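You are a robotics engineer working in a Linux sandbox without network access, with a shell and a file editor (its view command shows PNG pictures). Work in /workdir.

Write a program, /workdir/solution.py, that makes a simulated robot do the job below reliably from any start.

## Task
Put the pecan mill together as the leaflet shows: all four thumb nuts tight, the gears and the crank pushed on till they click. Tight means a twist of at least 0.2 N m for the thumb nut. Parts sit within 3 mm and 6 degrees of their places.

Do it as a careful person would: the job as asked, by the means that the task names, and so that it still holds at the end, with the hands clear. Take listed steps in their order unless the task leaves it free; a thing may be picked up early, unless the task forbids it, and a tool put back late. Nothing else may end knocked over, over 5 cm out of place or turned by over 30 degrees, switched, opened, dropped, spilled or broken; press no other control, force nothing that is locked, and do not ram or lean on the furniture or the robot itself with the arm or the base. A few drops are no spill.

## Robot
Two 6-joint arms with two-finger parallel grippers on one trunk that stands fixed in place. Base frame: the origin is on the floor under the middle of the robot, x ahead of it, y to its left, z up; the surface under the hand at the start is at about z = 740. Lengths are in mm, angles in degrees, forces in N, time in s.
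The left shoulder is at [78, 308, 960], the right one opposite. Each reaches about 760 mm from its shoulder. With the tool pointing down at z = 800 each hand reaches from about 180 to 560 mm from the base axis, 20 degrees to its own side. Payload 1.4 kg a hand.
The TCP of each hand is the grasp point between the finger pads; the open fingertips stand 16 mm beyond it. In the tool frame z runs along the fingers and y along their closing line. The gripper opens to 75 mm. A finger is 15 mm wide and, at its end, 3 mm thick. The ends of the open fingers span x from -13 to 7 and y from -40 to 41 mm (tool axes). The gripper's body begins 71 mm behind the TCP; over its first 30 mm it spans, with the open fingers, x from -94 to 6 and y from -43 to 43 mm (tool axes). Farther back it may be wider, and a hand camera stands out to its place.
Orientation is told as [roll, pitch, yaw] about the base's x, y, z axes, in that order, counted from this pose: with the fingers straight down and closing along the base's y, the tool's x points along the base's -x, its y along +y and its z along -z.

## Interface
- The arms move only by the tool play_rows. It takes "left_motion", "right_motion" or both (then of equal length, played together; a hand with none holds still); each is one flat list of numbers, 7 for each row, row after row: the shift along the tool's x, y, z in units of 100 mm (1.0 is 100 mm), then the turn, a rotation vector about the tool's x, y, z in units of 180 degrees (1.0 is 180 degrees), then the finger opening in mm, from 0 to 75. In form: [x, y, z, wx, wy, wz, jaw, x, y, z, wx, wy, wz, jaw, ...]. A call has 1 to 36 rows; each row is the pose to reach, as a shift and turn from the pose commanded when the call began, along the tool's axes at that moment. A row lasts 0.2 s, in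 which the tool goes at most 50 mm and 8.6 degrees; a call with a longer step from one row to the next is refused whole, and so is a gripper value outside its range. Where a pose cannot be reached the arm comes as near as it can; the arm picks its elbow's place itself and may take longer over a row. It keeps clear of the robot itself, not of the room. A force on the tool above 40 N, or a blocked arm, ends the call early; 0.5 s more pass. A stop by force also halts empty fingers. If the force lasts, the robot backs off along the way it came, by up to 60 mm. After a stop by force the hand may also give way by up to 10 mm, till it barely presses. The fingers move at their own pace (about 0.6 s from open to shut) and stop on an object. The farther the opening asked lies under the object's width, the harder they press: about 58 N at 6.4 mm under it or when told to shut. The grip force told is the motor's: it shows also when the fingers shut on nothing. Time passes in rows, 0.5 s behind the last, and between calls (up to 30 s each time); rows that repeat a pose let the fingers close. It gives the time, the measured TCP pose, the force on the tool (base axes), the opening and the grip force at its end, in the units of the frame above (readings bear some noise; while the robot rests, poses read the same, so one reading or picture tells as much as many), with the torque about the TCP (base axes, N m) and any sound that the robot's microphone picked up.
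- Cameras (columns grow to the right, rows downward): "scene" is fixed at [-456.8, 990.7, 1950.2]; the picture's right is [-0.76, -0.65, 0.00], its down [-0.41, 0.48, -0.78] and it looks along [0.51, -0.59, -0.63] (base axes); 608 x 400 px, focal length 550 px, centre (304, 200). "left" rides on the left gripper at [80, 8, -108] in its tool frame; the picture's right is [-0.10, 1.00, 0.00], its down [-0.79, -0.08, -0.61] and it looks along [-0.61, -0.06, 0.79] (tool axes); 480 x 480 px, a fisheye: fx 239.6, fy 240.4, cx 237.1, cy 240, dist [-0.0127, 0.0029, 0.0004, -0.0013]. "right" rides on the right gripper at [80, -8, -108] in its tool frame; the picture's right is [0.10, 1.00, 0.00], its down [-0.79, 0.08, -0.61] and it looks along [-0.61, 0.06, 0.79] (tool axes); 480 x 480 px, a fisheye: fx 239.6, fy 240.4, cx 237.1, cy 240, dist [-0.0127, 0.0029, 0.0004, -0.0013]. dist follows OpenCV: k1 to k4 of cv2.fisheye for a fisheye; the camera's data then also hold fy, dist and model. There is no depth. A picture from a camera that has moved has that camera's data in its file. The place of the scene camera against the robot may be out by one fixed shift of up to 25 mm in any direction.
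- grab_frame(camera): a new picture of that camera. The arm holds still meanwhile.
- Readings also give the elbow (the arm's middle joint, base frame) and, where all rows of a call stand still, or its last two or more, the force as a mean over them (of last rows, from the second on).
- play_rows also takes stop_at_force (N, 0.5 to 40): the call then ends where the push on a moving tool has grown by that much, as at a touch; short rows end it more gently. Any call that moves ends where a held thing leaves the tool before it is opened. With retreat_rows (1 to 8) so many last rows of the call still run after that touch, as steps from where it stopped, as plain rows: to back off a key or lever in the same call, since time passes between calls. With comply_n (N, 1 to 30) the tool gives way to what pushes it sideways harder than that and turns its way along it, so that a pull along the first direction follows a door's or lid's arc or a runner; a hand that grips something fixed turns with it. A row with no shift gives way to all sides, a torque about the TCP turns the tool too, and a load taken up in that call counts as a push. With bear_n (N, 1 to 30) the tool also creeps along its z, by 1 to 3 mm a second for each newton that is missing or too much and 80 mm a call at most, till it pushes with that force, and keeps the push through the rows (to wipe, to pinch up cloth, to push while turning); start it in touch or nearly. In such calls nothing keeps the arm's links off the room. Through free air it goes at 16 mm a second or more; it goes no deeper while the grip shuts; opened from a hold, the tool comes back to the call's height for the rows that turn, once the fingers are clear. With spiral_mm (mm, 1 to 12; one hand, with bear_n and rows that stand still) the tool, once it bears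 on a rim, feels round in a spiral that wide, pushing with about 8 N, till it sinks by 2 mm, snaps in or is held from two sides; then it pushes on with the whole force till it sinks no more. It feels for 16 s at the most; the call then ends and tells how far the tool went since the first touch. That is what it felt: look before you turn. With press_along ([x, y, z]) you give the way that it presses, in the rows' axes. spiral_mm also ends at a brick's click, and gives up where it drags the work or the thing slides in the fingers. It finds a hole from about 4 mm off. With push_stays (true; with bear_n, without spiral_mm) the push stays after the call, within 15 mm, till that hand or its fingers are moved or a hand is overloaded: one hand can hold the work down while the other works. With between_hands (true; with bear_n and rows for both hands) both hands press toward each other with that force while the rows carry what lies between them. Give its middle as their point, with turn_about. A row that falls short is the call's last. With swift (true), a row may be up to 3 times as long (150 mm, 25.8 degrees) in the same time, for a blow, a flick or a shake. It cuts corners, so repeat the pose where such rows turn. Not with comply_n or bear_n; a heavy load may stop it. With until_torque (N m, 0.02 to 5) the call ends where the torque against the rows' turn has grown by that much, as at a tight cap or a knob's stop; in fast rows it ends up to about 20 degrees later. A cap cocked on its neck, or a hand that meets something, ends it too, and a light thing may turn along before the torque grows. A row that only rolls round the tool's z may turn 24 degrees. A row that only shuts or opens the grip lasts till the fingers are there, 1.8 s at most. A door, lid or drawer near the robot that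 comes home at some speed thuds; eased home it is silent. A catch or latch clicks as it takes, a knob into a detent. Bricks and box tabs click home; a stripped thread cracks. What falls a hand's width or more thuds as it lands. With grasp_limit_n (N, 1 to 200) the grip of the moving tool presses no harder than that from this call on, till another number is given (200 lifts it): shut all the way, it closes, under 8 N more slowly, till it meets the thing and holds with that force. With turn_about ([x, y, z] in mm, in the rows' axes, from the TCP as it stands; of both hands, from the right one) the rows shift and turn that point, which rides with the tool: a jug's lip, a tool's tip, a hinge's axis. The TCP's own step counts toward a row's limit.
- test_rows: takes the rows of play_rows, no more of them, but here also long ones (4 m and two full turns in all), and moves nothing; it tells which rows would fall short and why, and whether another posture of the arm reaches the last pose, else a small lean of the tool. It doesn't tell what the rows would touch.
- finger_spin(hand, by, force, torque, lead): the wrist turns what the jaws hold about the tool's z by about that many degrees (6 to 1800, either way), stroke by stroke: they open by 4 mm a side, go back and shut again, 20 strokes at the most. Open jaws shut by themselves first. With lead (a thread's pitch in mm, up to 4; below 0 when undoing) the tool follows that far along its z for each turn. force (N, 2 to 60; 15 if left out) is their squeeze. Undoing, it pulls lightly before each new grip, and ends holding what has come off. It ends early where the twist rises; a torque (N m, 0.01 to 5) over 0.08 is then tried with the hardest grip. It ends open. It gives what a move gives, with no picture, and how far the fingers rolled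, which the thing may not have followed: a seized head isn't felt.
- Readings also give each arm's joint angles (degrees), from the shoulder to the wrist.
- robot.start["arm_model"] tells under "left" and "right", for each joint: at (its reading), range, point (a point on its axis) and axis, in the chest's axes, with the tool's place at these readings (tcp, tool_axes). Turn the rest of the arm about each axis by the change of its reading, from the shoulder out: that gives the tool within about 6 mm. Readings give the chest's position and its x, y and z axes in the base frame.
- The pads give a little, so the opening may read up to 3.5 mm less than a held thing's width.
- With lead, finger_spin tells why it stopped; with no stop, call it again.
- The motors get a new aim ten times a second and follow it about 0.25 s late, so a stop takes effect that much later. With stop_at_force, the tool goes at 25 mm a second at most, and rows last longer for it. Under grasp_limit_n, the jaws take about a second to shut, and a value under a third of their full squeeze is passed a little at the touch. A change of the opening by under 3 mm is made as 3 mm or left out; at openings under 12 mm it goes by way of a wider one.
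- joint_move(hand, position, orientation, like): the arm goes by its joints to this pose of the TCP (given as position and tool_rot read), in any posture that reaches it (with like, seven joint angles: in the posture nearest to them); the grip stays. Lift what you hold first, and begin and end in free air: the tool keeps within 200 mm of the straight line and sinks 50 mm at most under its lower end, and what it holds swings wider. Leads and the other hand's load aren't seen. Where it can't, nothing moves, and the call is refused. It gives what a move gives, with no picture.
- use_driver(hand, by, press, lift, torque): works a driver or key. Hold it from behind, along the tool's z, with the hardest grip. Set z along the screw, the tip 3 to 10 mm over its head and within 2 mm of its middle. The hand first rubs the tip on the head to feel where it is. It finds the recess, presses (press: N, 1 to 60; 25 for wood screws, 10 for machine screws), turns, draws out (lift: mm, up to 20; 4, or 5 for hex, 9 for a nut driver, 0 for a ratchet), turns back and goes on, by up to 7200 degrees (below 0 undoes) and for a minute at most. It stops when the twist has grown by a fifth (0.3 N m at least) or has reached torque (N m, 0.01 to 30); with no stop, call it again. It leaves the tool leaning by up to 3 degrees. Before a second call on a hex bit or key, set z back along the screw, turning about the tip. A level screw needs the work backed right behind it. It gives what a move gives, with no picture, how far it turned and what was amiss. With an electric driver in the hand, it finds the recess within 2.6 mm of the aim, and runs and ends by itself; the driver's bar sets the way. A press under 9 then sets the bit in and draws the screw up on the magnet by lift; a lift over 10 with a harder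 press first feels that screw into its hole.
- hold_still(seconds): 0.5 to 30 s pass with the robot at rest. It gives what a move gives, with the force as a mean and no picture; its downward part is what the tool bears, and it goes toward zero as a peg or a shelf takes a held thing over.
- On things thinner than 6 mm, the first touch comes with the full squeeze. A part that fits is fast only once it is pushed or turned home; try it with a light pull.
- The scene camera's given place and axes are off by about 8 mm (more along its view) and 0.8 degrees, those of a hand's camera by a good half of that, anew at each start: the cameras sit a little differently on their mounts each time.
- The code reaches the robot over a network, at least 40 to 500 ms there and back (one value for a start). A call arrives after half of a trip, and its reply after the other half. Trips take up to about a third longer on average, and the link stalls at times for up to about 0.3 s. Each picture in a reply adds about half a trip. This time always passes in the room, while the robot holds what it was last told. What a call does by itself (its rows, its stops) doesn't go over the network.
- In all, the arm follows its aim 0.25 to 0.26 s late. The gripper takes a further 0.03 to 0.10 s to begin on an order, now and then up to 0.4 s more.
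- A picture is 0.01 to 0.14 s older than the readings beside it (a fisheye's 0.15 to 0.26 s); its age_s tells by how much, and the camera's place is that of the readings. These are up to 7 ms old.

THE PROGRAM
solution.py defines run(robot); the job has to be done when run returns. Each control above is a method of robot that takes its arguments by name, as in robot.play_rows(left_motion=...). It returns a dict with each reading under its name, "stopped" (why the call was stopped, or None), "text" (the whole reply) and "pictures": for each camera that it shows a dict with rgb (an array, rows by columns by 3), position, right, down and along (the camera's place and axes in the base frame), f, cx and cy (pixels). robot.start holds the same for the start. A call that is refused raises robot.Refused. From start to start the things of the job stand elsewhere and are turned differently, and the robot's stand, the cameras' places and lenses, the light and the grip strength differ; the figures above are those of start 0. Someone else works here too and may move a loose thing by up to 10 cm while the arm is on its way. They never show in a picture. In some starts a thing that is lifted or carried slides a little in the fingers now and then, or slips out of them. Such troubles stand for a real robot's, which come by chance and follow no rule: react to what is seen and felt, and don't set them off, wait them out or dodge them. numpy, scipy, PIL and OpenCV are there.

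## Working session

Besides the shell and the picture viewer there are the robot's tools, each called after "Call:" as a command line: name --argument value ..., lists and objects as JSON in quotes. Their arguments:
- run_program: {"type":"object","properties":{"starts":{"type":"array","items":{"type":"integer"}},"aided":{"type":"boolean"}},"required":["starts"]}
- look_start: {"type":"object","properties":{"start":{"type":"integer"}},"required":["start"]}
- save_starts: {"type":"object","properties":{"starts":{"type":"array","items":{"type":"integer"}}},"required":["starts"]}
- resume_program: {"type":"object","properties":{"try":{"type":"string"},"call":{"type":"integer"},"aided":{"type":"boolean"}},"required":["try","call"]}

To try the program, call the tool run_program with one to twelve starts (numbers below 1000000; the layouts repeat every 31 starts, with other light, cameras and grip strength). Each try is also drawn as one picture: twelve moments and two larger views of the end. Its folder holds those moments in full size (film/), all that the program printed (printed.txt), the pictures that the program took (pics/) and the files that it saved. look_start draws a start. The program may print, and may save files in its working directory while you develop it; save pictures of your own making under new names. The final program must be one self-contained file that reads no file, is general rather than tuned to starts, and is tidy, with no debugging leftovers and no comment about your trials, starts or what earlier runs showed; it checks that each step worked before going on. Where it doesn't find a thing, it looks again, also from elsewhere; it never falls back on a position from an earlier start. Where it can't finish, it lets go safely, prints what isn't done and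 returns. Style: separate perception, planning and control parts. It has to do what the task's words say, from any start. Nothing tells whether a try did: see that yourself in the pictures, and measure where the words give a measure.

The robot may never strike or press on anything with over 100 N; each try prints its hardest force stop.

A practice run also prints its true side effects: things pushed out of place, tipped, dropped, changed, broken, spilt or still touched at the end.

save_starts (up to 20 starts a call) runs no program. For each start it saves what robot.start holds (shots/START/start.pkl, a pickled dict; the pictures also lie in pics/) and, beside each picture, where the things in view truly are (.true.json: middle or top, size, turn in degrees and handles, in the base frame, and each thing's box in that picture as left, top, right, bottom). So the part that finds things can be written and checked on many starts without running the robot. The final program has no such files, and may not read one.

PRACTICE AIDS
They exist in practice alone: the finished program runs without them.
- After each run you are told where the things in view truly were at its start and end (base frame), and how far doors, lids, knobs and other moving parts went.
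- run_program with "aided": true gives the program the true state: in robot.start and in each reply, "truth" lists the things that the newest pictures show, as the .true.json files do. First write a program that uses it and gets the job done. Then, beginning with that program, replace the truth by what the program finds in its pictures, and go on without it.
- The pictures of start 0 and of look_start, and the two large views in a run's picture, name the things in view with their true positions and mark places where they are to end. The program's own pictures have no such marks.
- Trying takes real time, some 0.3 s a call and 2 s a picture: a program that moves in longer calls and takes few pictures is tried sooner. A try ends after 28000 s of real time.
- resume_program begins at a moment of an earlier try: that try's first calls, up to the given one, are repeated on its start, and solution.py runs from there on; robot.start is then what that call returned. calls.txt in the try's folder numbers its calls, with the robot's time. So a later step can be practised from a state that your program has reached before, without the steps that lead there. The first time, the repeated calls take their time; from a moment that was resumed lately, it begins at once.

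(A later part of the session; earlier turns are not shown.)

```bash
cd /workdir; cat src/62_shop.py src/64_handling.py
```

```text
# ---------------------------------------------------------------- control: getting about and looking round

UNKNOWN = [(ROBOT, np.eye(4)), (Shape([box((-500, 1500), (-900, 900), (700, OVERHEAD - 30))]), np.eye(4))]
SLIM = 4.0  # the opening at which the fingers hide the least
GAZE = (250, 300, 360)  # distances to look from


class Shop:
    """Both hands, and what they know of the bench."""

    def __init__(self, robot):
        self.link = Link(robot)
        self.hands = [Hand(self.link, name) for name in SIDES]
        self.arms = [hand.arm for hand in self.hands]
        self.calibration, self.bench, self.chance = Calibration(self.arms), None, np.random.default_rng(0)

    def hand(self, arm):
        return self.hands[self.arms.index(arm)]

    def other(self, hand):
        return self.hands[hand is self.hands[0]]

    def lacking(self):
        return self.bench.lacking(*[hand.hold for hand in self.hands if hand.hold])

    @staticmethod
    def balls(hand, jaw=0.0):
        """Balls round a hand and what it holds, in tool axes."""
        held = [carried(inv(hand.hold.grip.tool), hand.hold.kind.balls)] if hand.hold else []
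        return np.vstack([hand_balls(round(max(jaw, hand.width))), *held])

    def body(self, hand):
        """A hand with its arm as an obstacle to the other."""
        return Balls(np.vstack([carried(hand.tool, self.balls(hand)), arm_balls(hand.side, hand.joints)])), np.eye(4)

    def go(self, hand, goal, jaw=None):
        """Takes a hand round all that is known to a pose or to joint angles."""
        goal = hand.arm.joints(goal) if goal.ndim == 2 else goal
        obstacles = (self.bench.obstacles() if self.bench else UNKNOWN) + [self.body(self.other(hand))]
        for clutter in (self.bench.clutter if self.bench else [], []) if leeway(goal) > -1 else ():
            way, room = route(hand.arm, hand.goal, goal, self.balls(hand, jaw or 0), obstacles + clutter, self.chance)
            if way:
                return hand.travel(way, jaw, min(35, 10 + room))
        raise NoWay(f"the {hand.name} hand finds no way")

    def park(self, hand):
        if abs(hand.goal - PARK).max() > 5:
            self.go(hand, PARK)

    def call(self, arm):
        """The hand of an arm, with the other one out of its way."""
        hand = self.hand(arm)
        self.park(self.other(hand))
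        return hand

    def vantages(self, hand, spot, distances, screens):
        """Joint positions, well clear of all that is known, at which a hand sees a spot past some screens."""
        choices = lookouts(hand.arm, spot, distances, TABLE + 120)
        tools, obstacles = hand.arm.tool(choices), self.bench.obstacles() + self.bench.clutter
        obstacles += [self.body(other) for other in self.hands if other.hold]
        clear = np.isfinite(strain(hand.arm, tools[:, None], OPEN, obstacles, 4.0))
        clear &= clearance(carried(tools, hand_balls(OPEN)), obstacles) > 25
        for shape, place in screens:
            target = apply(inv(place), [spot])
            if shape.depth(target)[0] > 5 and shape.radius > 50:
                clear[clear] = [not shape.hides(target, eye, 4.0)[0] for eye in (inv(place) @ tools[clear] @ hand.arm.mount)[:, :3, 3]]
        return choices[clear]

    def gaze(self, hand, spot, count):
        """Up to so many pictures of a spot, from unlike sides."""
        if self.bench:
            choices = self.vantages(hand, spot, GAZE, self.bench.things() if spot[2] < TABLE + 80 else [])
        else:
            choices = lookouts(hand.arm, spot, GAZE)
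        views = []
        for joints in spread_out(choices, SURVEY, min(count, len(choices))):
            with suppress(Stopped, NoWay):
                self.go(self.call(hand.arm), joints, SLIM)
                views.append(hand.look())
        return views

    def gaze_near(self, spot, count):
        """Pictures of a spot by the free hand that is nearer to it, and by the other if these are too few."""
        views = []
        for hand in sorted(self.hands, key=lambda hand: -hand.side * spot[1]):
            if not hand.hold and len(views) < count:
                views += self.gaze(hand, spot, count - len(views))
        return views

    def overview(self):
        views = []
        for hand in self.hands:
            if not hand.hold:
                for joints in SURVEY:
                    self.go(self.call(hand.arm), joints, SLIM)
                    views.append(hand.look())
        return views

    def fit_mounts(self, start):
        """Finds how the cameras sit on the hands."""
        views = []
        for hand in self.hands:
            own = [View(start["pictures"][hand.name], hand.arm, hand.width)]
            hand.travel([PARK], OPEN)
            own.append(hand.look())
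            hand.arm.mount = inv(max((fit_mount(view) for view in own), key=lambda fit: fit.score).place)
            views += own
        return views

    def locate_mill(self, views):
        """Finds the frame from closer pictures of where some pictures show red. These are added to them."""
        for count in (4, 7):
            spot = spot_mill(views)[0]
            close = [view for hand in self.hands if not hand.hold for view in self.gaze(hand, spot + 90 * Z, count)]
            views += close
            mill = find_mill(close, spot, self.calibration) if close else None
            if mill:
                return mill
        raise Trouble("the mill's frame is not to be found")

    def survey(self):
        """Finds the frame, the parts and the free room on the bench."""
        views = self.fit_mounts(self.link.robot.start) + self.overview()
        mill = self.locate_mill(views)
        finds, doubtful = take_stock(views, KIT, Bench(mill.place), self.calibration)
        places = settle(finds, self.calibration)
        self.bench = Bench(mill.place)
        for find, place in zip(finds, places):
            self.bench.add(find.kind, place)
        log("stock", self.bench.mill[:2, 3], round(yaw_of(self.bench.mill)), "lacking", [k.name for k in self.lacking()], [a.errors for a in self.arms])  #D
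        self.chart(views)
        if self.lacking():
            self.search(doubtful, views)
            self.chart(views)

    def chart(self, views):
        self.bench.chart(bare_share(views, self.bench.things() + [(CHEST, np.eye(4))]) > 0.5)

    def search(self, spots, views=None):
        """Looks for the lacking parts: at some spots, and then wherever the pictures show the least."""
        views, around = ([], spots[0] if spots else None) if views is None else (views, None)
        for attempt in range(4):
            if attempt == 2 and around is not None or not (spots or views):
                views, around = views + self.overview(), None
            if attempt or around is None:
                spots = spots[:2] + list(least_seen(views, self.bench, 2, around))
            for spot in spots:
                views += self.gaze_near(np.r_[spot[:2], TABLE + 10], 3)
            finds, spots = take_stock(views, self.lacking(), self.bench, self.calibration, around)
            for find in finds:
                self.bench.add(find.kind, find.place)
            log("search", attempt, len(views), [(f.kind.name, f.place[:3, 3].round(), round(f.score, 2)) for f in finds], "doubtful", np.round(spots))  #D
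            if not self.lacking():
                return

    def look_at_mill(self, hand, view, sideways=3.0, yaw=1.0):
        """The mill's place as a hand sees it from where it is, which is what counts for that hand's next moves."""
        held = [(hand.hold.kind.shape, hand.tool @ inv(hand.hold.grip.tool))] if hand.hold else []
        mill, match = sight_mill(view, self.bench, self.calibration, held, sideways, yaw)
        log("  mill", hand.name, round(match, 2), pose_step(inv(self.bench.mill) @ mill))  #D
        if match < 0.4:
            raise MillAstray("the mill is not where it was")
        far, wide = gap(upright(mill), self.bench.mill)
        if far > 6 or wide > 2.5:
            self.bench.mill = upright(mill)
        return mill
# ---------------------------------------------------------------- control: picking up, laying down, handing over

def has_hold(hand, width):
    return max(0.6, width - 5.5) < hand.width < width + 3.5


def check_hold(hand, view):
    """Measures how a part sits in the fingers. True if it has slid in them."""
    hold = hand.hold
    if not has_hold(hand, hold.grip.width):
        raise Trouble(f"the {hold.kind.name} is no longer in the {hand.name} hand")
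    tool, match, slid = sight_held(view, hold.kind, hold.taken, hold.doubt, hold.match)
    log("  held", round(match, 2), "SLID" * slid, pose_step(inv(hold.taken) @ tool), "w", hand.width)  #D
    if slid or match < 0.5: note(view, f"held {match:.2f}", (hold.kind.shape, inv(tool @ hand.arm.mount), [view.hand]))  #D
    hold.grip, hold.match = hold.grip._replace(tool=tool), match
    if slid:
        hold.taken, hold.doubt = tool, 2.0
    return slid


def close_in(shop, pick, doubt, sure, screens=()):
    """Brings the open fingers round a part, looking twice on the way, and shuts them."""
    hand, part, planned = shop.hand(pick.arm), pick.part, pick.part.place
    relative = inv(planned) @ pick.place @ pick.grip.tool
    approach, things = -55 * (planned @ relative)[:3, 2], shop.bench.things(part) + list(screens)
    shop.go(hand, shift(*approach) @ planned @ relative, pick.jaw)
    for share, pace in ((0.25, 8), (0, 3)):
        view = hand.look()
        seen, match = sight_part(view, part.kind, part.place, things, doubt + shop.calibration.doubt(view, part.place))
        log("  see", part.kind.name, round(match, 2), pose_step(inv(part.place) @ seen))  #D
        if match < (sure if share else 0.8 * sure):
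            raise PartAstray(part)
        part.place = seen
        if part in shop.bench.loose and gap(planned, seen)[0] > 12:
            raise Trouble(f"the {part.kind.name} lies a little elsewhere")
        hand.glide(shift(*share * approach) @ seen @ relative, pace=pace)
    miss = pose_step(inv(part.place @ relative) @ hand.tool)
    if miss[2] > -6:
        hand.grip(0)
    log("  shut", miss, "w", hand.width)  #D
    if not has_hold(hand, pick.grip.width):
        part.missed.append(part.place @ relative)
        hand.grip(pick.jaw)
        hand.glide(shift(*approach) @ hand.tool)
        raise Trouble(f"the fingers have missed the {part.kind.name}")
    hand.hold = Hold(hand.arm, part, pick.grip, miss)
    return hand


def take(shop, pick):
    """Picks a part up from the bench."""
    log("take", pick.part.kind.name, pick.part.place[:3, 3].round(), pick.arm.side, "cost", round(pick.cost, 1), "jaw", pick.jaw, "z", (pick.place @ pick.grip.tool)[:3, 2])  #D
    shop.call(pick.arm)
    hand = close_in(shop, pick, bench_doubt(pick.part.place, 6, pick.part.kind.lift, 4), 0.85)
    shop.bench.loose.remove(pick.part)
    hand.glide(shift(z=40) @ hand.arm.tool(hand.goal), pace=6)
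    check_hold(hand, hand.look())
    return hand


def let_go(hand, slack=SEAT_SLACK + 2):
    """Opens the fingers where they are, without a jerk."""
    width, hand.hold = hand.hold.grip.width, None
    hand.relax()
    hand.grip(min(OPEN, width + slack))


def lay_down(shop, hand, place):
    log("lay", hand.hold.kind.name, place[:3, 3].round())  #D
    hold = hand.hold
    shop.go(hand, shift(z=40) @ place @ hold.grip.tool)
    if check_hold(hand, hand.look()):
        raise Trouble(f"the {hold.kind.name} has slid in the fingers")
    hand.glide(shift(z=4) @ place @ hold.grip.tool)
    hand.glide(shift(z=-1) @ place @ hold.grip.tool, pace=1.5, force=-1.2 * Z)
    log("  down", pose_step(inv(place) @ hand.tool @ inv(hold.grip.tool)))  #D
    let_go(hand, PICK_SLACK)
    hold.part.place = place
    shop.bench.loose.append(hold.part)
    hand.withdraw(55)


def hand_over(shop, giver, put):
    log("hand over", giver.hold.kind.name, "to grip", put.taker.grip.width)  #D
    shop.go(giver, put.place @ giver.hold.grip.tool)
    if check_hold(giver, giver.look()):
        raise Trouble(f"the {giver.hold.kind.name} has slid in the fingers")
    part = giver.hold.part
    part.place = giver.tool @ inv(giver.hold.grip.tool)
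    pick = put.taker._replace(part=part, place=part.place @ inv(put.place) @ put.taker.place)
    taker = close_in(shop, pick, spread(3, 3, 3, 2, 2, 2), 0.55, [(hand_shape(round(giver.width)), giver.tool)])
    taker.relax()
    let_go(giver, 8)
    giver.withdraw()
    shop.park(giver)
    check_hold(taker, taker.look())


def holder(shop):
    return next((hand for hand in shop.hands if hand.hold), None)


def set_aside(shop, hand, mill, kept_free):
    """Lays a held part down where it is out of the way."""
    put = plan_aside(shop.arms, shop.bench, [hand.hold], mill, kept_free, -1.0)
    if not put.hold:
        raise Trouble(f"there is no room for the {hand.hold.kind.name}")
    lay_down(shop, hand, put.place)


def move_aside(shop, part, mill, kept_free):
    """Moves a loose part out of the way, if a hand can. The mill is to stand at a place."""
    for clutter in (shop.bench.clutter, []):
        holds = any_picks(shop.arms, part, shop.bench.obstacles(part) + clutter)
        put = plan_aside(shop.arms, shop.bench, holds, mill, kept_free) if holds else NO_PUT
        if put.hold:
            set_aside(shop, take(shop, put.hold), mill, kept_free)
            return True
    return False


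def regrasp(shop, hand, seat):
    bench = shop.bench
    onward = seat_costs(shop.arms, seat, bench.mill, bench.obstacles())
    for clutter in (bench.clutter, []):
        put = plan_regrasp(shop.arms, bench, [hand.hold], onward, bench.obstacles() + clutter, -1.0)
        if put.hold:
            return hand_over(shop, hand, put) if put.taker else lay_down(shop, hand, put.place)
    raise Trouble(f"the {seat.kind.name} cannot be taken anew")


def fetch(shop, seat):
    """Gets a part into a hand with a grip that can seat it. Gives the hand, and the part's place in the mill's axes."""
    bench = shop.bench
    for _ in range(10):
        hand = holder(shop)
        if hand and hand.hold.kind is not seat.kind:
            set_aside(shop, hand, bench.mill, footprint((LANE, bench.mill)))
        elif hand:
            stop = best_stop(hand.hold, seat, bench)
            if stop is not None:
                return hand, stop
            regrasp(shop, hand, seat)
        elif not any(part.kind is seat.kind for part in bench.loose):
            shop.search([])
            if seat.kind in shop.lacking():
                raise Trouble(f"the {seat.kind.name} is not to be found")
        elif pick := plan_fetch(shop.arms, bench, seat):
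            take(shop, pick)
        else:
            blocker = find_blocker(shop.arms, bench, seat)
            near = [(Shape([barrel(110, (0, 1))]), upright(part.place)) for part in bench.loose if part.kind is seat.kind]
            kept_free = np.any([footprint(thing) for thing in near + [(LANE, bench.mill)]], axis=0)
            if not (blocker and move_aside(shop, blocker, bench.mill, kept_free)):
                raise Trouble(f"no hand can bring the {seat.kind.name} to its place")
    raise Trouble(f"no good grip on the {seat.kind.name} is to be had")
```

```bash
cd /workdir; cat src/66_fitting.py; cat src/70_job.py
```

```text
# ---------------------------------------------------------------- control: work on the mill

DRAG_FORCE, DRAG_RADIUS = 9.0, 0.075  # the frame's friction on the bench (N), and how far from its middle that acts (m)


def grasp_mill(shop, hand, tool, jaw):
    """Shuts a hand on the mill at a pose in its axes. Gives the mill's place as that hand sees it."""
    shop.go(hand, shop.bench.mill @ tool @ shift(z=-50), jaw)
    planned = shop.bench.mill
    mill = shop.look_at_mill(hand, hand.look())
    if gap(planned, mill)[0] > 15:
        raise Trouble("the mill stands a little elsewhere")
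    hand.glide(mill @ tool, pace=3)
    hand.grip(0)
    if hand.width < 0.6:
        raise Trouble("the fingers have missed the mill")
    return mill


def release_mill(hand, jaw):
    hand.relax()
    hand.grip(jaw)
    hand.withdraw()


def drag(shop, way):
    """Slides the frame along a way, or along as much of it as one grip allows."""
    bench = shop.bench
    arm, grip, count = plan_drag(shop.arms, way, bench.obstacles()[:1] + bench.things()[1:] + bench.clutter)
    if not arm:
        arm, grip, count = plan_drag(shop.arms, way, bench.obstacles()[:1] + bench.things()[1:])
    if not arm:
        raise Trouble("no hand can move the mill")
    log("drag", arm.side, grip.width, count, len(way), "to", way[count - 1][:2, 3].round(), round(yaw_of(way[count - 1])))  #D
    hand = shop.call(arm)
    held = inv(upright(grasp_mill(shop, hand, grip.tool, grip.width + 18))) @ hand.tool
    places = [blend(a, b, share) for a, b in zip(way, way[1:count]) for share in (0.5, 1)]
    extra = np.zeros(3)
    try:
        for here, there in zip([way[0]] + places, places + places[-1:]):
            if here is not there:
                step, angle = (there - here)[:3, 3] / 1000, np.radians(wrap(yaw_of(there) - yaw_of(here)))
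                rate = np.hypot(np.linalg.norm(step), DRAG_RADIUS * angle) + 1e-6
                force = DRAG_FORCE * step / rate
                torque = DRAG_FORCE * DRAG_RADIUS ** 2 * angle / rate + np.cross(-there[:3, :3] @ held[:3, 3] / 1000, force)[2]
            pull = force + np.r_[extra[:2], 6.0]
            hand.lean(there @ held, pull, (torque + extra[2]) * Z + np.cross(-0.025 * Z, pull))
            rise = (hand.tool - there @ held)[2, 3]
            miss = np.r_[(there @ held - hand.tool)[:2, 3], wrap(yaw_of(there) - yaw_of(hand.tool @ inv(held)))]
            extra = np.clip(0.95 * extra + miss * (0.15, 0.15, 0.06), (-12, -12, -1.2), (12, 12, 1.2))
            log("  drag", miss, round(rise, 1), extra, hand.read("force"), hand.width, true_mill_now(shop))  #D
            if np.linalg.norm(miss[:2]) > 60:
                raise Trouble("the mill does not follow the hand")
            if rise > 10:  # it begins to tip
                hand.lean(shift(z=-rise) @ shift(*-0.1 * rise * force) @ hand.tool, np.zeros(3))
                break
    finally:
        bench.mill = upright(hand.tool @ inv(held))
        release_mill(hand, grip.width + 18)
    bench.mill = upright(shop.look_at_mill(hand, hand.look(), 8, 3))


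def stand_mill(shop):
    """Stands the frame where the hands reach all its seats, and clears the room round it."""
    bench, goal = shop.bench, None
    for _ in range(12):
        if holder(shop):
            set_aside(shop, holder(shop), bench.mill, footprint((LANE, bench.mill)))
        shove = plan_shove(shop.arms, bench, goal)
        if not shove:
            raise Trouble("there is no place for the mill within reach")
        goal = shove.way[-1]
        log("shove", goal[:2, 3].round(), round(yaw_of(goal)), len(shove.way), [p.kind.name for p in shove.in_the_way])  #D
        for part in dict.fromkeys(shove.in_the_way + stranded(shop.arms, bench, goal)):
            if not move_aside(shop, part, goal, shove.kept_free) and part in shove.in_the_way:
                bench.fixed.append(part)
        if any(part in bench.fixed for part in shove.in_the_way):
            goal = None
        elif sum(gap(bench.mill, goal)) > 0.1:
            drag(shop, shove.way)
        else:
            return
    raise Trouble("the mill does not come to its place")


HOPS = (0, 3, -3, 6, 0, -6)  # mm toward the camera, which tells a held part's distance the least


class Insertion:
    """A held part on its way into a seat."""

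    def __init__(self, hand, seat, mill, stop):
        self.hand, self.seat, self.grip = hand, seat, hand.hold.grip.tool
        self.goal, self.out, self.probes = mill @ stop, mill[:3, :3] @ seat.out, 0
        self.across = unit(np.cross(self.out, (self.goal @ self.grip @ hand.arm.mount - self.goal)[:3, 3] + 0.1 * X))

    @property
    def short(self):
        return self.out @ (self.hand.tool @ inv(self.grip) - self.goal)[:3, 3]

    def go(self, short):
        self.hand.glide(shift(*short * self.out) @ self.goal @ self.grip, pace=2.5)

    def probe(self, hop, short):
        """Hops aside and feels round in a spiral, pressing lightly and twisting to and fro. True if the part sinks."""
        step, shares = hop * np.cross(self.across, self.out), np.linspace(0, 1, 27)[1:]
        place = shift(*step + short * self.out) @ self.goal
        if self.probes:
            self.hand.glide(shift(*4 * self.out) @ self.hand.tool, shift(*4 * self.out) @ place @ self.grip, pace=2)
        places = [pose(place[:3, 3] + 4.5 * r * turn(self.out, angle) @ self.across,
                       turn(self.out, self.seat.twist * r * np.sin(np.radians(1.7 * angle))) @ place[:3, :3])
                  for r, angle in zip(np.sqrt(shares) * np.minimum(1, 13 * (1 - shares)), 810 * shares + 110 * self.probes)]
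        self.hand.follow(self.hand.arm.joints(np.array(places) @ self.grip), -min(1.7 + 0.4 * self.probes, 3) * self.out)
        self.probes += 1
        log("  probe", hop, round(self.short, 1), self.goal[:3, :3].T @ (self.hand.tool @ inv(self.grip) - shift(*short * self.out) @ self.goal)[:3, 3])  #D
        if self.short < short - 3:
            self.goal = shift(*step) @ self.goal
        return self.short < short - 3

    def feel_in(self):
        """Lets the part in along its way, feeling round wherever it catches. True if it gets there."""
        for _ in range(30):
            aim = max(self.short - 8, -3)
            self.go(aim)
            short = self.short
            log("  in", round(aim, 1), round(short, 1), self.goal[:3, :3].T @ (self.hand.tool @ inv(self.grip) - shift(*short * self.out) @ self.goal)[:3, 3])  #D
            if short > max(aim + 4, 2):
                if not any(self.probe(hop, short) for hop in HOPS[:6 if short > self.seat.play else 1] if self.probes < 10):
                    break
            elif aim == -3:
                break
        return self.short < self.seat.play

    def draw_out(self):
        """Draws the part back out with a light pull. False if it sticks."""
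        while (short := self.short) < self.seat.lead - 4:
            self.go(min(short + 10, self.seat.lead + 3))
            log("  out", round(self.short, 1))  #D
            if self.short < short + 2:
                return False
        return True


def take_aim(shop, hand):
    """Measures the held part and the mill in one picture, and gives the mill's place."""
    view = hand.look()
    if check_hold(hand, view):
        raise Trouble(f"the {hand.hold.kind.name} has slid in the fingers")
    return shop.look_at_mill(hand, view)


def look_from_aside(shop, hand, mill):
    """Lets the other hand measure a held part against the mill. A hand's own camera tells its distance and lean but roughly."""
    hold, helper, bench = hand.hold, shop.other(hand), shop.bench
    place, fingers = hand.tool @ inv(hold.grip.tool), (hand_shape(round(hand.width)), hand.tool)
    spot = apply(place, hold.kind.shape.centre)
    choices = shop.vantages(helper, spot, (170, 220, 280), bench.things())
    rays = spot - (helper.arm.tool(choices) @ helper.arm.mount)[:, :3, 3]
    merits = abs(unit(rays) @ hand.tool[:3, 1]) - np.linalg.norm(rays, axis=1) / 600
    for joints in choices[np.argsort(-merits)[:30:10]]:
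        with suppress(NoWay, Stopped):
            shop.go(helper, joints, SLIM)
            view = helper.look()
            there, mill_match = sight_mill(view, bench, shop.calibration, [(hold.kind.shape, place), fingers])
            tool, match = sight_grip(view, hold.kind, hold.grip.tool, there @ inv(mill) @ hand.tool, fingers[0], bench.things())
            log("  aside", round(merits.max(), 2), round(mill_match, 2), round(match, 2), pose_step(inv(hold.grip.tool) @ tool))  #D
            if mill_match > 0.45 and match > 0.75:
                hold.grip, hold.taken, hold.doubt = hold.grip._replace(tool=tool), tool, 0.3
                return


def insert(shop, hand, seat, stop):
    """Brings a held part to its stop. Gives the mill's place as the hand sees it."""
    hold, mill, mouth = hand.hold, shop.bench.mill, seat.lead * seat.out
    log("insert", seat.kind.name, hand.name, "z", (mill @ stop @ hold.grip.tool)[:3, 2])  #D

    def out_by(step):
        return mill @ shift(*step) @ stop @ hold.grip.tool

    shop.go(shop.call(hand.arm), out_by(seat.hover))
    for again in range(3):
        mill = take_aim(shop, hand)
        if again or hold.doubt > 1:
            look_from_aside(shop, hand, mill)
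        hand.arrive(out_by(0.7 * mouth + 0.3 * seat.hover), 0.7 * mill[:3, :3] @ (mouth - seat.hover))
        mill = take_aim(shop, hand)
        hand.glide(out_by(0.2 * mouth + 0.8 * seat.hover), out_by(mouth), pace=3)
        log("  mouth", apply(inv(mill) @ hand.tool @ inv(hold.grip.tool), seat.kind.shape.centre), true_seat(shop, seat, shift(*mouth) @ stop))  #D
        insertion = Insertion(hand, seat, mill, stop)
        with suppress(Stopped):
            if insertion.feel_in():
                return mill
        if not has_hold(hand, hold.grip.width):
            raise PartAstray(Part(seat.kind, mill @ stop))
        if not insertion.draw_out():
            return mill
        hand.glide(out_by(seat.hover), pace=3)
    raise Trouble(f"the {seat.kind.name} does not go in")


def look_at_seat(shop, view, seat, wanted):
    """The mill's place in a picture, and the step from a wanted place to a part that has been put in; None if it does not show."""
    bench = shop.bench
    mill = shop.look_at_mill(shop.hand(view.arm), view)
    seen, match = sight_part(view, seat.kind, mill @ bench.seated[seat], bench.things(seat), spread(2, 3, 3, 2, 2, 2))
    log("  confirm", seat.kind.name, round(match, 2), pose_step(inv(mill @ wanted) @ seen), true_seat(shop, seat, wanted))  #D
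    return mill, pose_step(inv(mill @ wanted) @ seen) if match > 0.6 else None


def confirm(shop, seat, hand=None):
    """Looks whether a part that has been let go sits in its seat: from where a hand is, and else from elsewhere."""
    bench = shop.bench
    stop = bench.seated[seat]

    def sits(view):
        return look_at_seat(shop, view, seat, stop)[1] is not None

    if not (hand and sits(hand.look()) or any(map(sits, shop.gaze_near((bench.mill @ stop)[:3, 3], 3)))):
        del bench.seated[seat]
        raise PartAstray(Part(seat.kind, bench.mill @ stop))


def put_in(shop, seat):
    """Fetches a part, brings it into its seat and lets it go there."""
    if seat in shop.bench.seated:
        return confirm(shop, seat)
    hand, stop = fetch(shop, seat)
    shop.link.heard = ""
    mill = insert(shop, hand, seat, stop)
    if seat in PRESS_SEATS:
        press_home(shop, hand, mill[:3, :3] @ seat.out)
        stop = shift(*-3 * seat.out) @ stop
    let_go(hand)
    shop.bench.seated[seat], shop.bench.turned[seat] = stop, 0.0
    hand.withdraw()
    confirm(shop, seat, hand)


def slide_box_home(shop):
    """Pushes the catch box all the way in with both fingertips, steering it to the middle."""
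    bench = shop.bench
    if BOX_START not in bench.seated:
        put_in(shop, BOX_START)
    costs = seat_costs(shop.arms, BOX_PUSH, bench.mill, bench.obstacles(BOX_START))
    if costs.min() == np.inf:
        raise Trouble("no hand reaches the catch box's front")
    side, k = np.unravel_index(costs.argmin(), costs.shape)
    hand, push = shop.call(shop.arms[side]), BOX_PUSH.kind.grips[k]
    log("push", hand.name, (bench.mill @ push.tool)[:3, 2], round(costs.min(), 1))  #D
    shop.go(hand, bench.mill @ shift(*BOX_PUSH.hover) @ BOX_SEAT.place @ push.tool, push.width + SEAT_SLACK)
    mill, offset = look_at_seat(shop, hand.look(), BOX_START, BOX_SEAT.place)
    if offset is None:
        offset = pose_step(inv(BOX_SEAT.place) @ bench.seated[BOX_START])
    way = [mill @ shift(share * offset[0], y) @ BOX_SEAT.place @ push.tool for share, y in ((1, offset[1]), (0, -6), (0, 2))]
    hand.glide(*way, pace=3)
    hand.lean(way[-1], 3 * mill[:3, 1])
    left = -(inv(mill) @ hand.tool @ inv(push.tool) - BOX_SEAT.place)[1, 3]
    if left > -7:
        bench.seated[BOX_START] = shift(y=-max(left, 0)) @ BOX_SEAT.place
    hand.withdraw(35)
    offset = look_at_seat(shop, hand.look(), BOX_START, BOX_SEAT.place)[1]
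    log("  pushed", round(left, 1), offset)  #D
    if not (-7 < left < 2.5 or offset is not None and abs(offset[1]) < 2.5):
        raise Trouble("the catch box does not slide home")
    bench.seated[BOX_SEAT] = bench.seated.pop(BOX_START)


def press_home(shop, hand, out):
    """Pushes a held gear or crank on till it clicks, while the other hand steadies the mill by its hopper."""
    def clicked():
        return "snap" in shop.link.heard or "click" in shop.link.heard

    if clicked():
        return
    bench, helper = shop.bench, shop.other(hand)
    hand.relax()
    hopper = Part(HOPPER, bench.mill @ bench.seated[HOPPER_SEAT])
    braces = picks([helper.arm], hopper, bench.obstacles(HOPPER_SEAT) + [shop.body(hand)])
    try:
        if braces:
            grasp_mill(shop, helper, inv(bench.mill) @ braces[0].place @ braces[0].grip.tool, braces[0].jaw)
            steady = helper.tool
        home = shift(*-3 * out) @ hand.tool
        for force in range(8, 36 if braces else 18, 4):
            if braces and force % 8 == 0:
                helper.lean(steady, 0.45 * (force + 4) * out - 14 * Z)
            hand.lean(home, -force * out)
            log("  press", force, bool(braces), (hand.tool - home)[:3, 3], hand.read("force"), (helper.tool - steady)[:3, 3] if braces else "", shop.link.heard)  #D
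            if clicked():
                return
        raise Trouble(f"the {hand.hold.kind.name} does not click")
    finally:
        hand.relax()
        if braces:
            release_mill(helper, braces[0].jaw)
            shop.park(helper)


NUT_PITCH, NUT_RISE, TIGHT = 1.1, 7.0, 0.3  # mm a turn; mm from the thread's start to the plate; N m
LIGHT_JAW = 23.5  # holds a nut lightly enough to slip on it when it is snug


class Strokes:
    """Clockwise strokes on a nut, through some of a sweep's poses."""

    def __init__(self, hand, seat, mill, sweep, turned):
        self.hand, self.axis, self.tools, self.at, self.turned = hand, mill @ seat.place, mill @ sweep.tools, sweep.entry, turned

    def make(self, first, last, jaw, anew=True):
        """Goes back with open fingers, if anew, and then forth. Gives the twist at the end, or None if the fingers have slipped off."""
        way = self.hand.arm.joints(shift(z=max(0.0, NUT_RISE - NUT_PITCH * self.turned)) @ self.tools)
        back = [self.at, *np.linspace(self.at, first, abs(self.at - first) + 1, dtype=int)] * anew
        forth = [first] * anew * (1 if jaw else 3) + list(range(first + 1, last + 1)) + [last]
        try:
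            self.hand.follow(way[back + forth], jaw=[SWEEP_JAW] * len(back) + [jaw] * len(forth))
        except Stopped:
            self.at = int(abs(way - self.hand.joints).max(axis=1).argmin())
            return None
        self.at, self.turned = last, self.turned + (jaw < SWEEP_JAW) * (last - first) * SWEEP_STEP / 360
        return self.hand.twist(self.axis)

    def run_down(self):
        """Turns the nut with a light grip till it is snug."""
        idle = self.make(0, len(self.tools) - 1, SWEEP_JAW) or 0.0
        while self.turned < 8:
            twist = self.make(0, len(self.tools) - 1, LIGHT_JAW)
            log("  stroke", round(self.turned, 1), twist and round(twist - idle, 2), "w", self.hand.width)  #D
            if twist is None or twist - idle > 0.12 and self.turned > 5:
                return

    def tighten(self):
        """Turns the nut with the hardest grip, bit by bit, till it resists enough. True if it does."""
        firsts = range(0, len(self.tools) - 2, 2)
        idle = [self.make(first, first + 2, SWEEP_JAW, not first) or 0.0 for first in firsts]
        for _ in range(4):
            rises = []
            for first, free in zip(firsts, idle):
                twist = self.make(first, first + 2, 0, not first)
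                log("  hard", first, round(self.turned, 1), twist and round(twist - free, 2), "w", self.hand.width, true_nut(DEV.shop, DEV.seat))  #D
                if twist is None or self.hand.width < 19:
                    return False
                rises.append(twist - free)
                if rises[-1] > 1.4 * TIGHT or min([0, *rises][-2:]) > TIGHT:
                    return True
        return False


def screw_down(shop, seat):
    """Runs a nut down its stud and tightens it."""
    bench = shop.bench
    if seat not in bench.seated:
        put_in(shop, seat)
    sweep = plan_sweep(shop.arms, seat, bench.mill, bench.obstacles(seat))
    if not sweep.arm:
        raise Trouble("no hand can turn the thumb nut")
    hand, entry = shop.call(sweep.arm), sweep.tools[sweep.entry]
    log("screw", hand.name, len(sweep.tools), "tilt", round(np.degrees(np.arccos(-entry[2, 2]))))  #D
    DEV.shop, DEV.seat = shop, seat  #D
    shop.go(hand, bench.mill @ shift(z=SWEEP_HOVER) @ entry, SWEEP_JAW)
    mill = shop.look_at_mill(hand, hand.look())
    hand.arrive(mill @ shift(z=NUT_RISE + 13) @ entry, -8 * Z)
    mill = shop.look_at_mill(hand, hand.look())
    hand.glide(mill @ shift(z=NUT_RISE) @ entry, pace=2.5)
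    strokes = Strokes(hand, seat, mill, sweep, bench.turned.get(seat, 0.0))
    try:
        strokes.run_down()
        tight = strokes.turned > 5 and strokes.tighten()
    finally:
        bench.turned[seat] = min(strokes.turned, 5.5)
        hand.relax()
        hand.grip(SWEEP_JAW)
        hand.glide(*(mill @ sweep.tools[np.linspace(strokes.at, sweep.entry, 6).round().astype(int)]),
                   mill @ shift(z=SWEEP_HOVER) @ entry, pace=8)
    bench.seated[seat] = seat.place
    confirm(shop, seat, hand)
    if not tight:
        raise Trouble("the thumb nut does not come tight")
# ---------------------------------------------------------------- the job

def recover(shop, trouble):
    """Brings the hands and what is known of the bench in order again after a step has gone wrong."""
    spots = []
    if isinstance(trouble, PartAstray):
        shop.bench.loose = [part for part in shop.bench.loose if part is not trouble.part]
        spots.append(trouble.part.place[:3, 3])
    for hand in shop.hands:
        if hand.hold and not has_hold(hand, hand.hold.grip.width):
            spots.append(hand.tool[:3, 3])
            hand.hold = None
        if not hand.hold and abs(hand.goal - PARK).max() > 5:
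            if hand.jaw == 0:
                hand.grip(hand.width + 12)
            hand.withdraw(30)
    if isinstance(trouble, MillAstray):
        shop.bench.mill = shop.locate_mill(shop.gaze_near(shop.bench.mill[:3, 3] + 90 * Z, 3)).place
    if spots and shop.lacking():
        shop.search(spots)


def attempt(shop, step, *arguments):
    """Does a step, and tries again when it goes wrong."""
    trouble = None
    for _ in range(6):
        try:
            if trouble and shop.bench:
                recover(shop, trouble)
            return step(shop, *arguments)
        except Trouble as new:
            trouble = new
            print(f"Trying again: {trouble}.")
            log("TROUBLE", trouble, trace=True)  #D
    raise trouble


def steps():
    """The job's steps in the leaflet's order, each with what it is called."""
    yield "finding the parts", Shop.survey
    yield "standing the frame within reach", stand_mill
    for seat in LEAFLET:
        yield f"putting the {seat.kind.name} in", put_in, BOX_START if seat is BOX_SEAT else seat
        if seat is BOX_SEAT:
            yield "sliding the catch box home", slide_box_home
        if seat in NUT_SEATS:
            yield "tightening the thumb nut", screw_down, seat


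def clear_away(shop):
    """Lays down what is still held, and takes the hands out of the way."""
    if holder(shop):
        set_aside(shop, holder(shop), shop.bench.mill, False)
    for hand in shop.hands:
        shop.park(hand)


def run(robot):
    shop, left = Shop(robot), list(steps())
    shop, left = dev_begin(robot, shop, left)  #D
    try:
        while left:
            dev_step(shop, left)  #D
            attempt(shop, *left[0][1:])
            left.pop(0)
    except Trouble as trouble:
        print(f"Giving up: {trouble}. Not done: {'; '.join(step[0] for step in left)}.")
    try:
        attempt(shop, clear_away)
    except Trouble as trouble:
        print(f"The hands are not clear: {trouble}.")
    if not left:
        print("The mill is put together.")
    dev_end(shop)  #D
```

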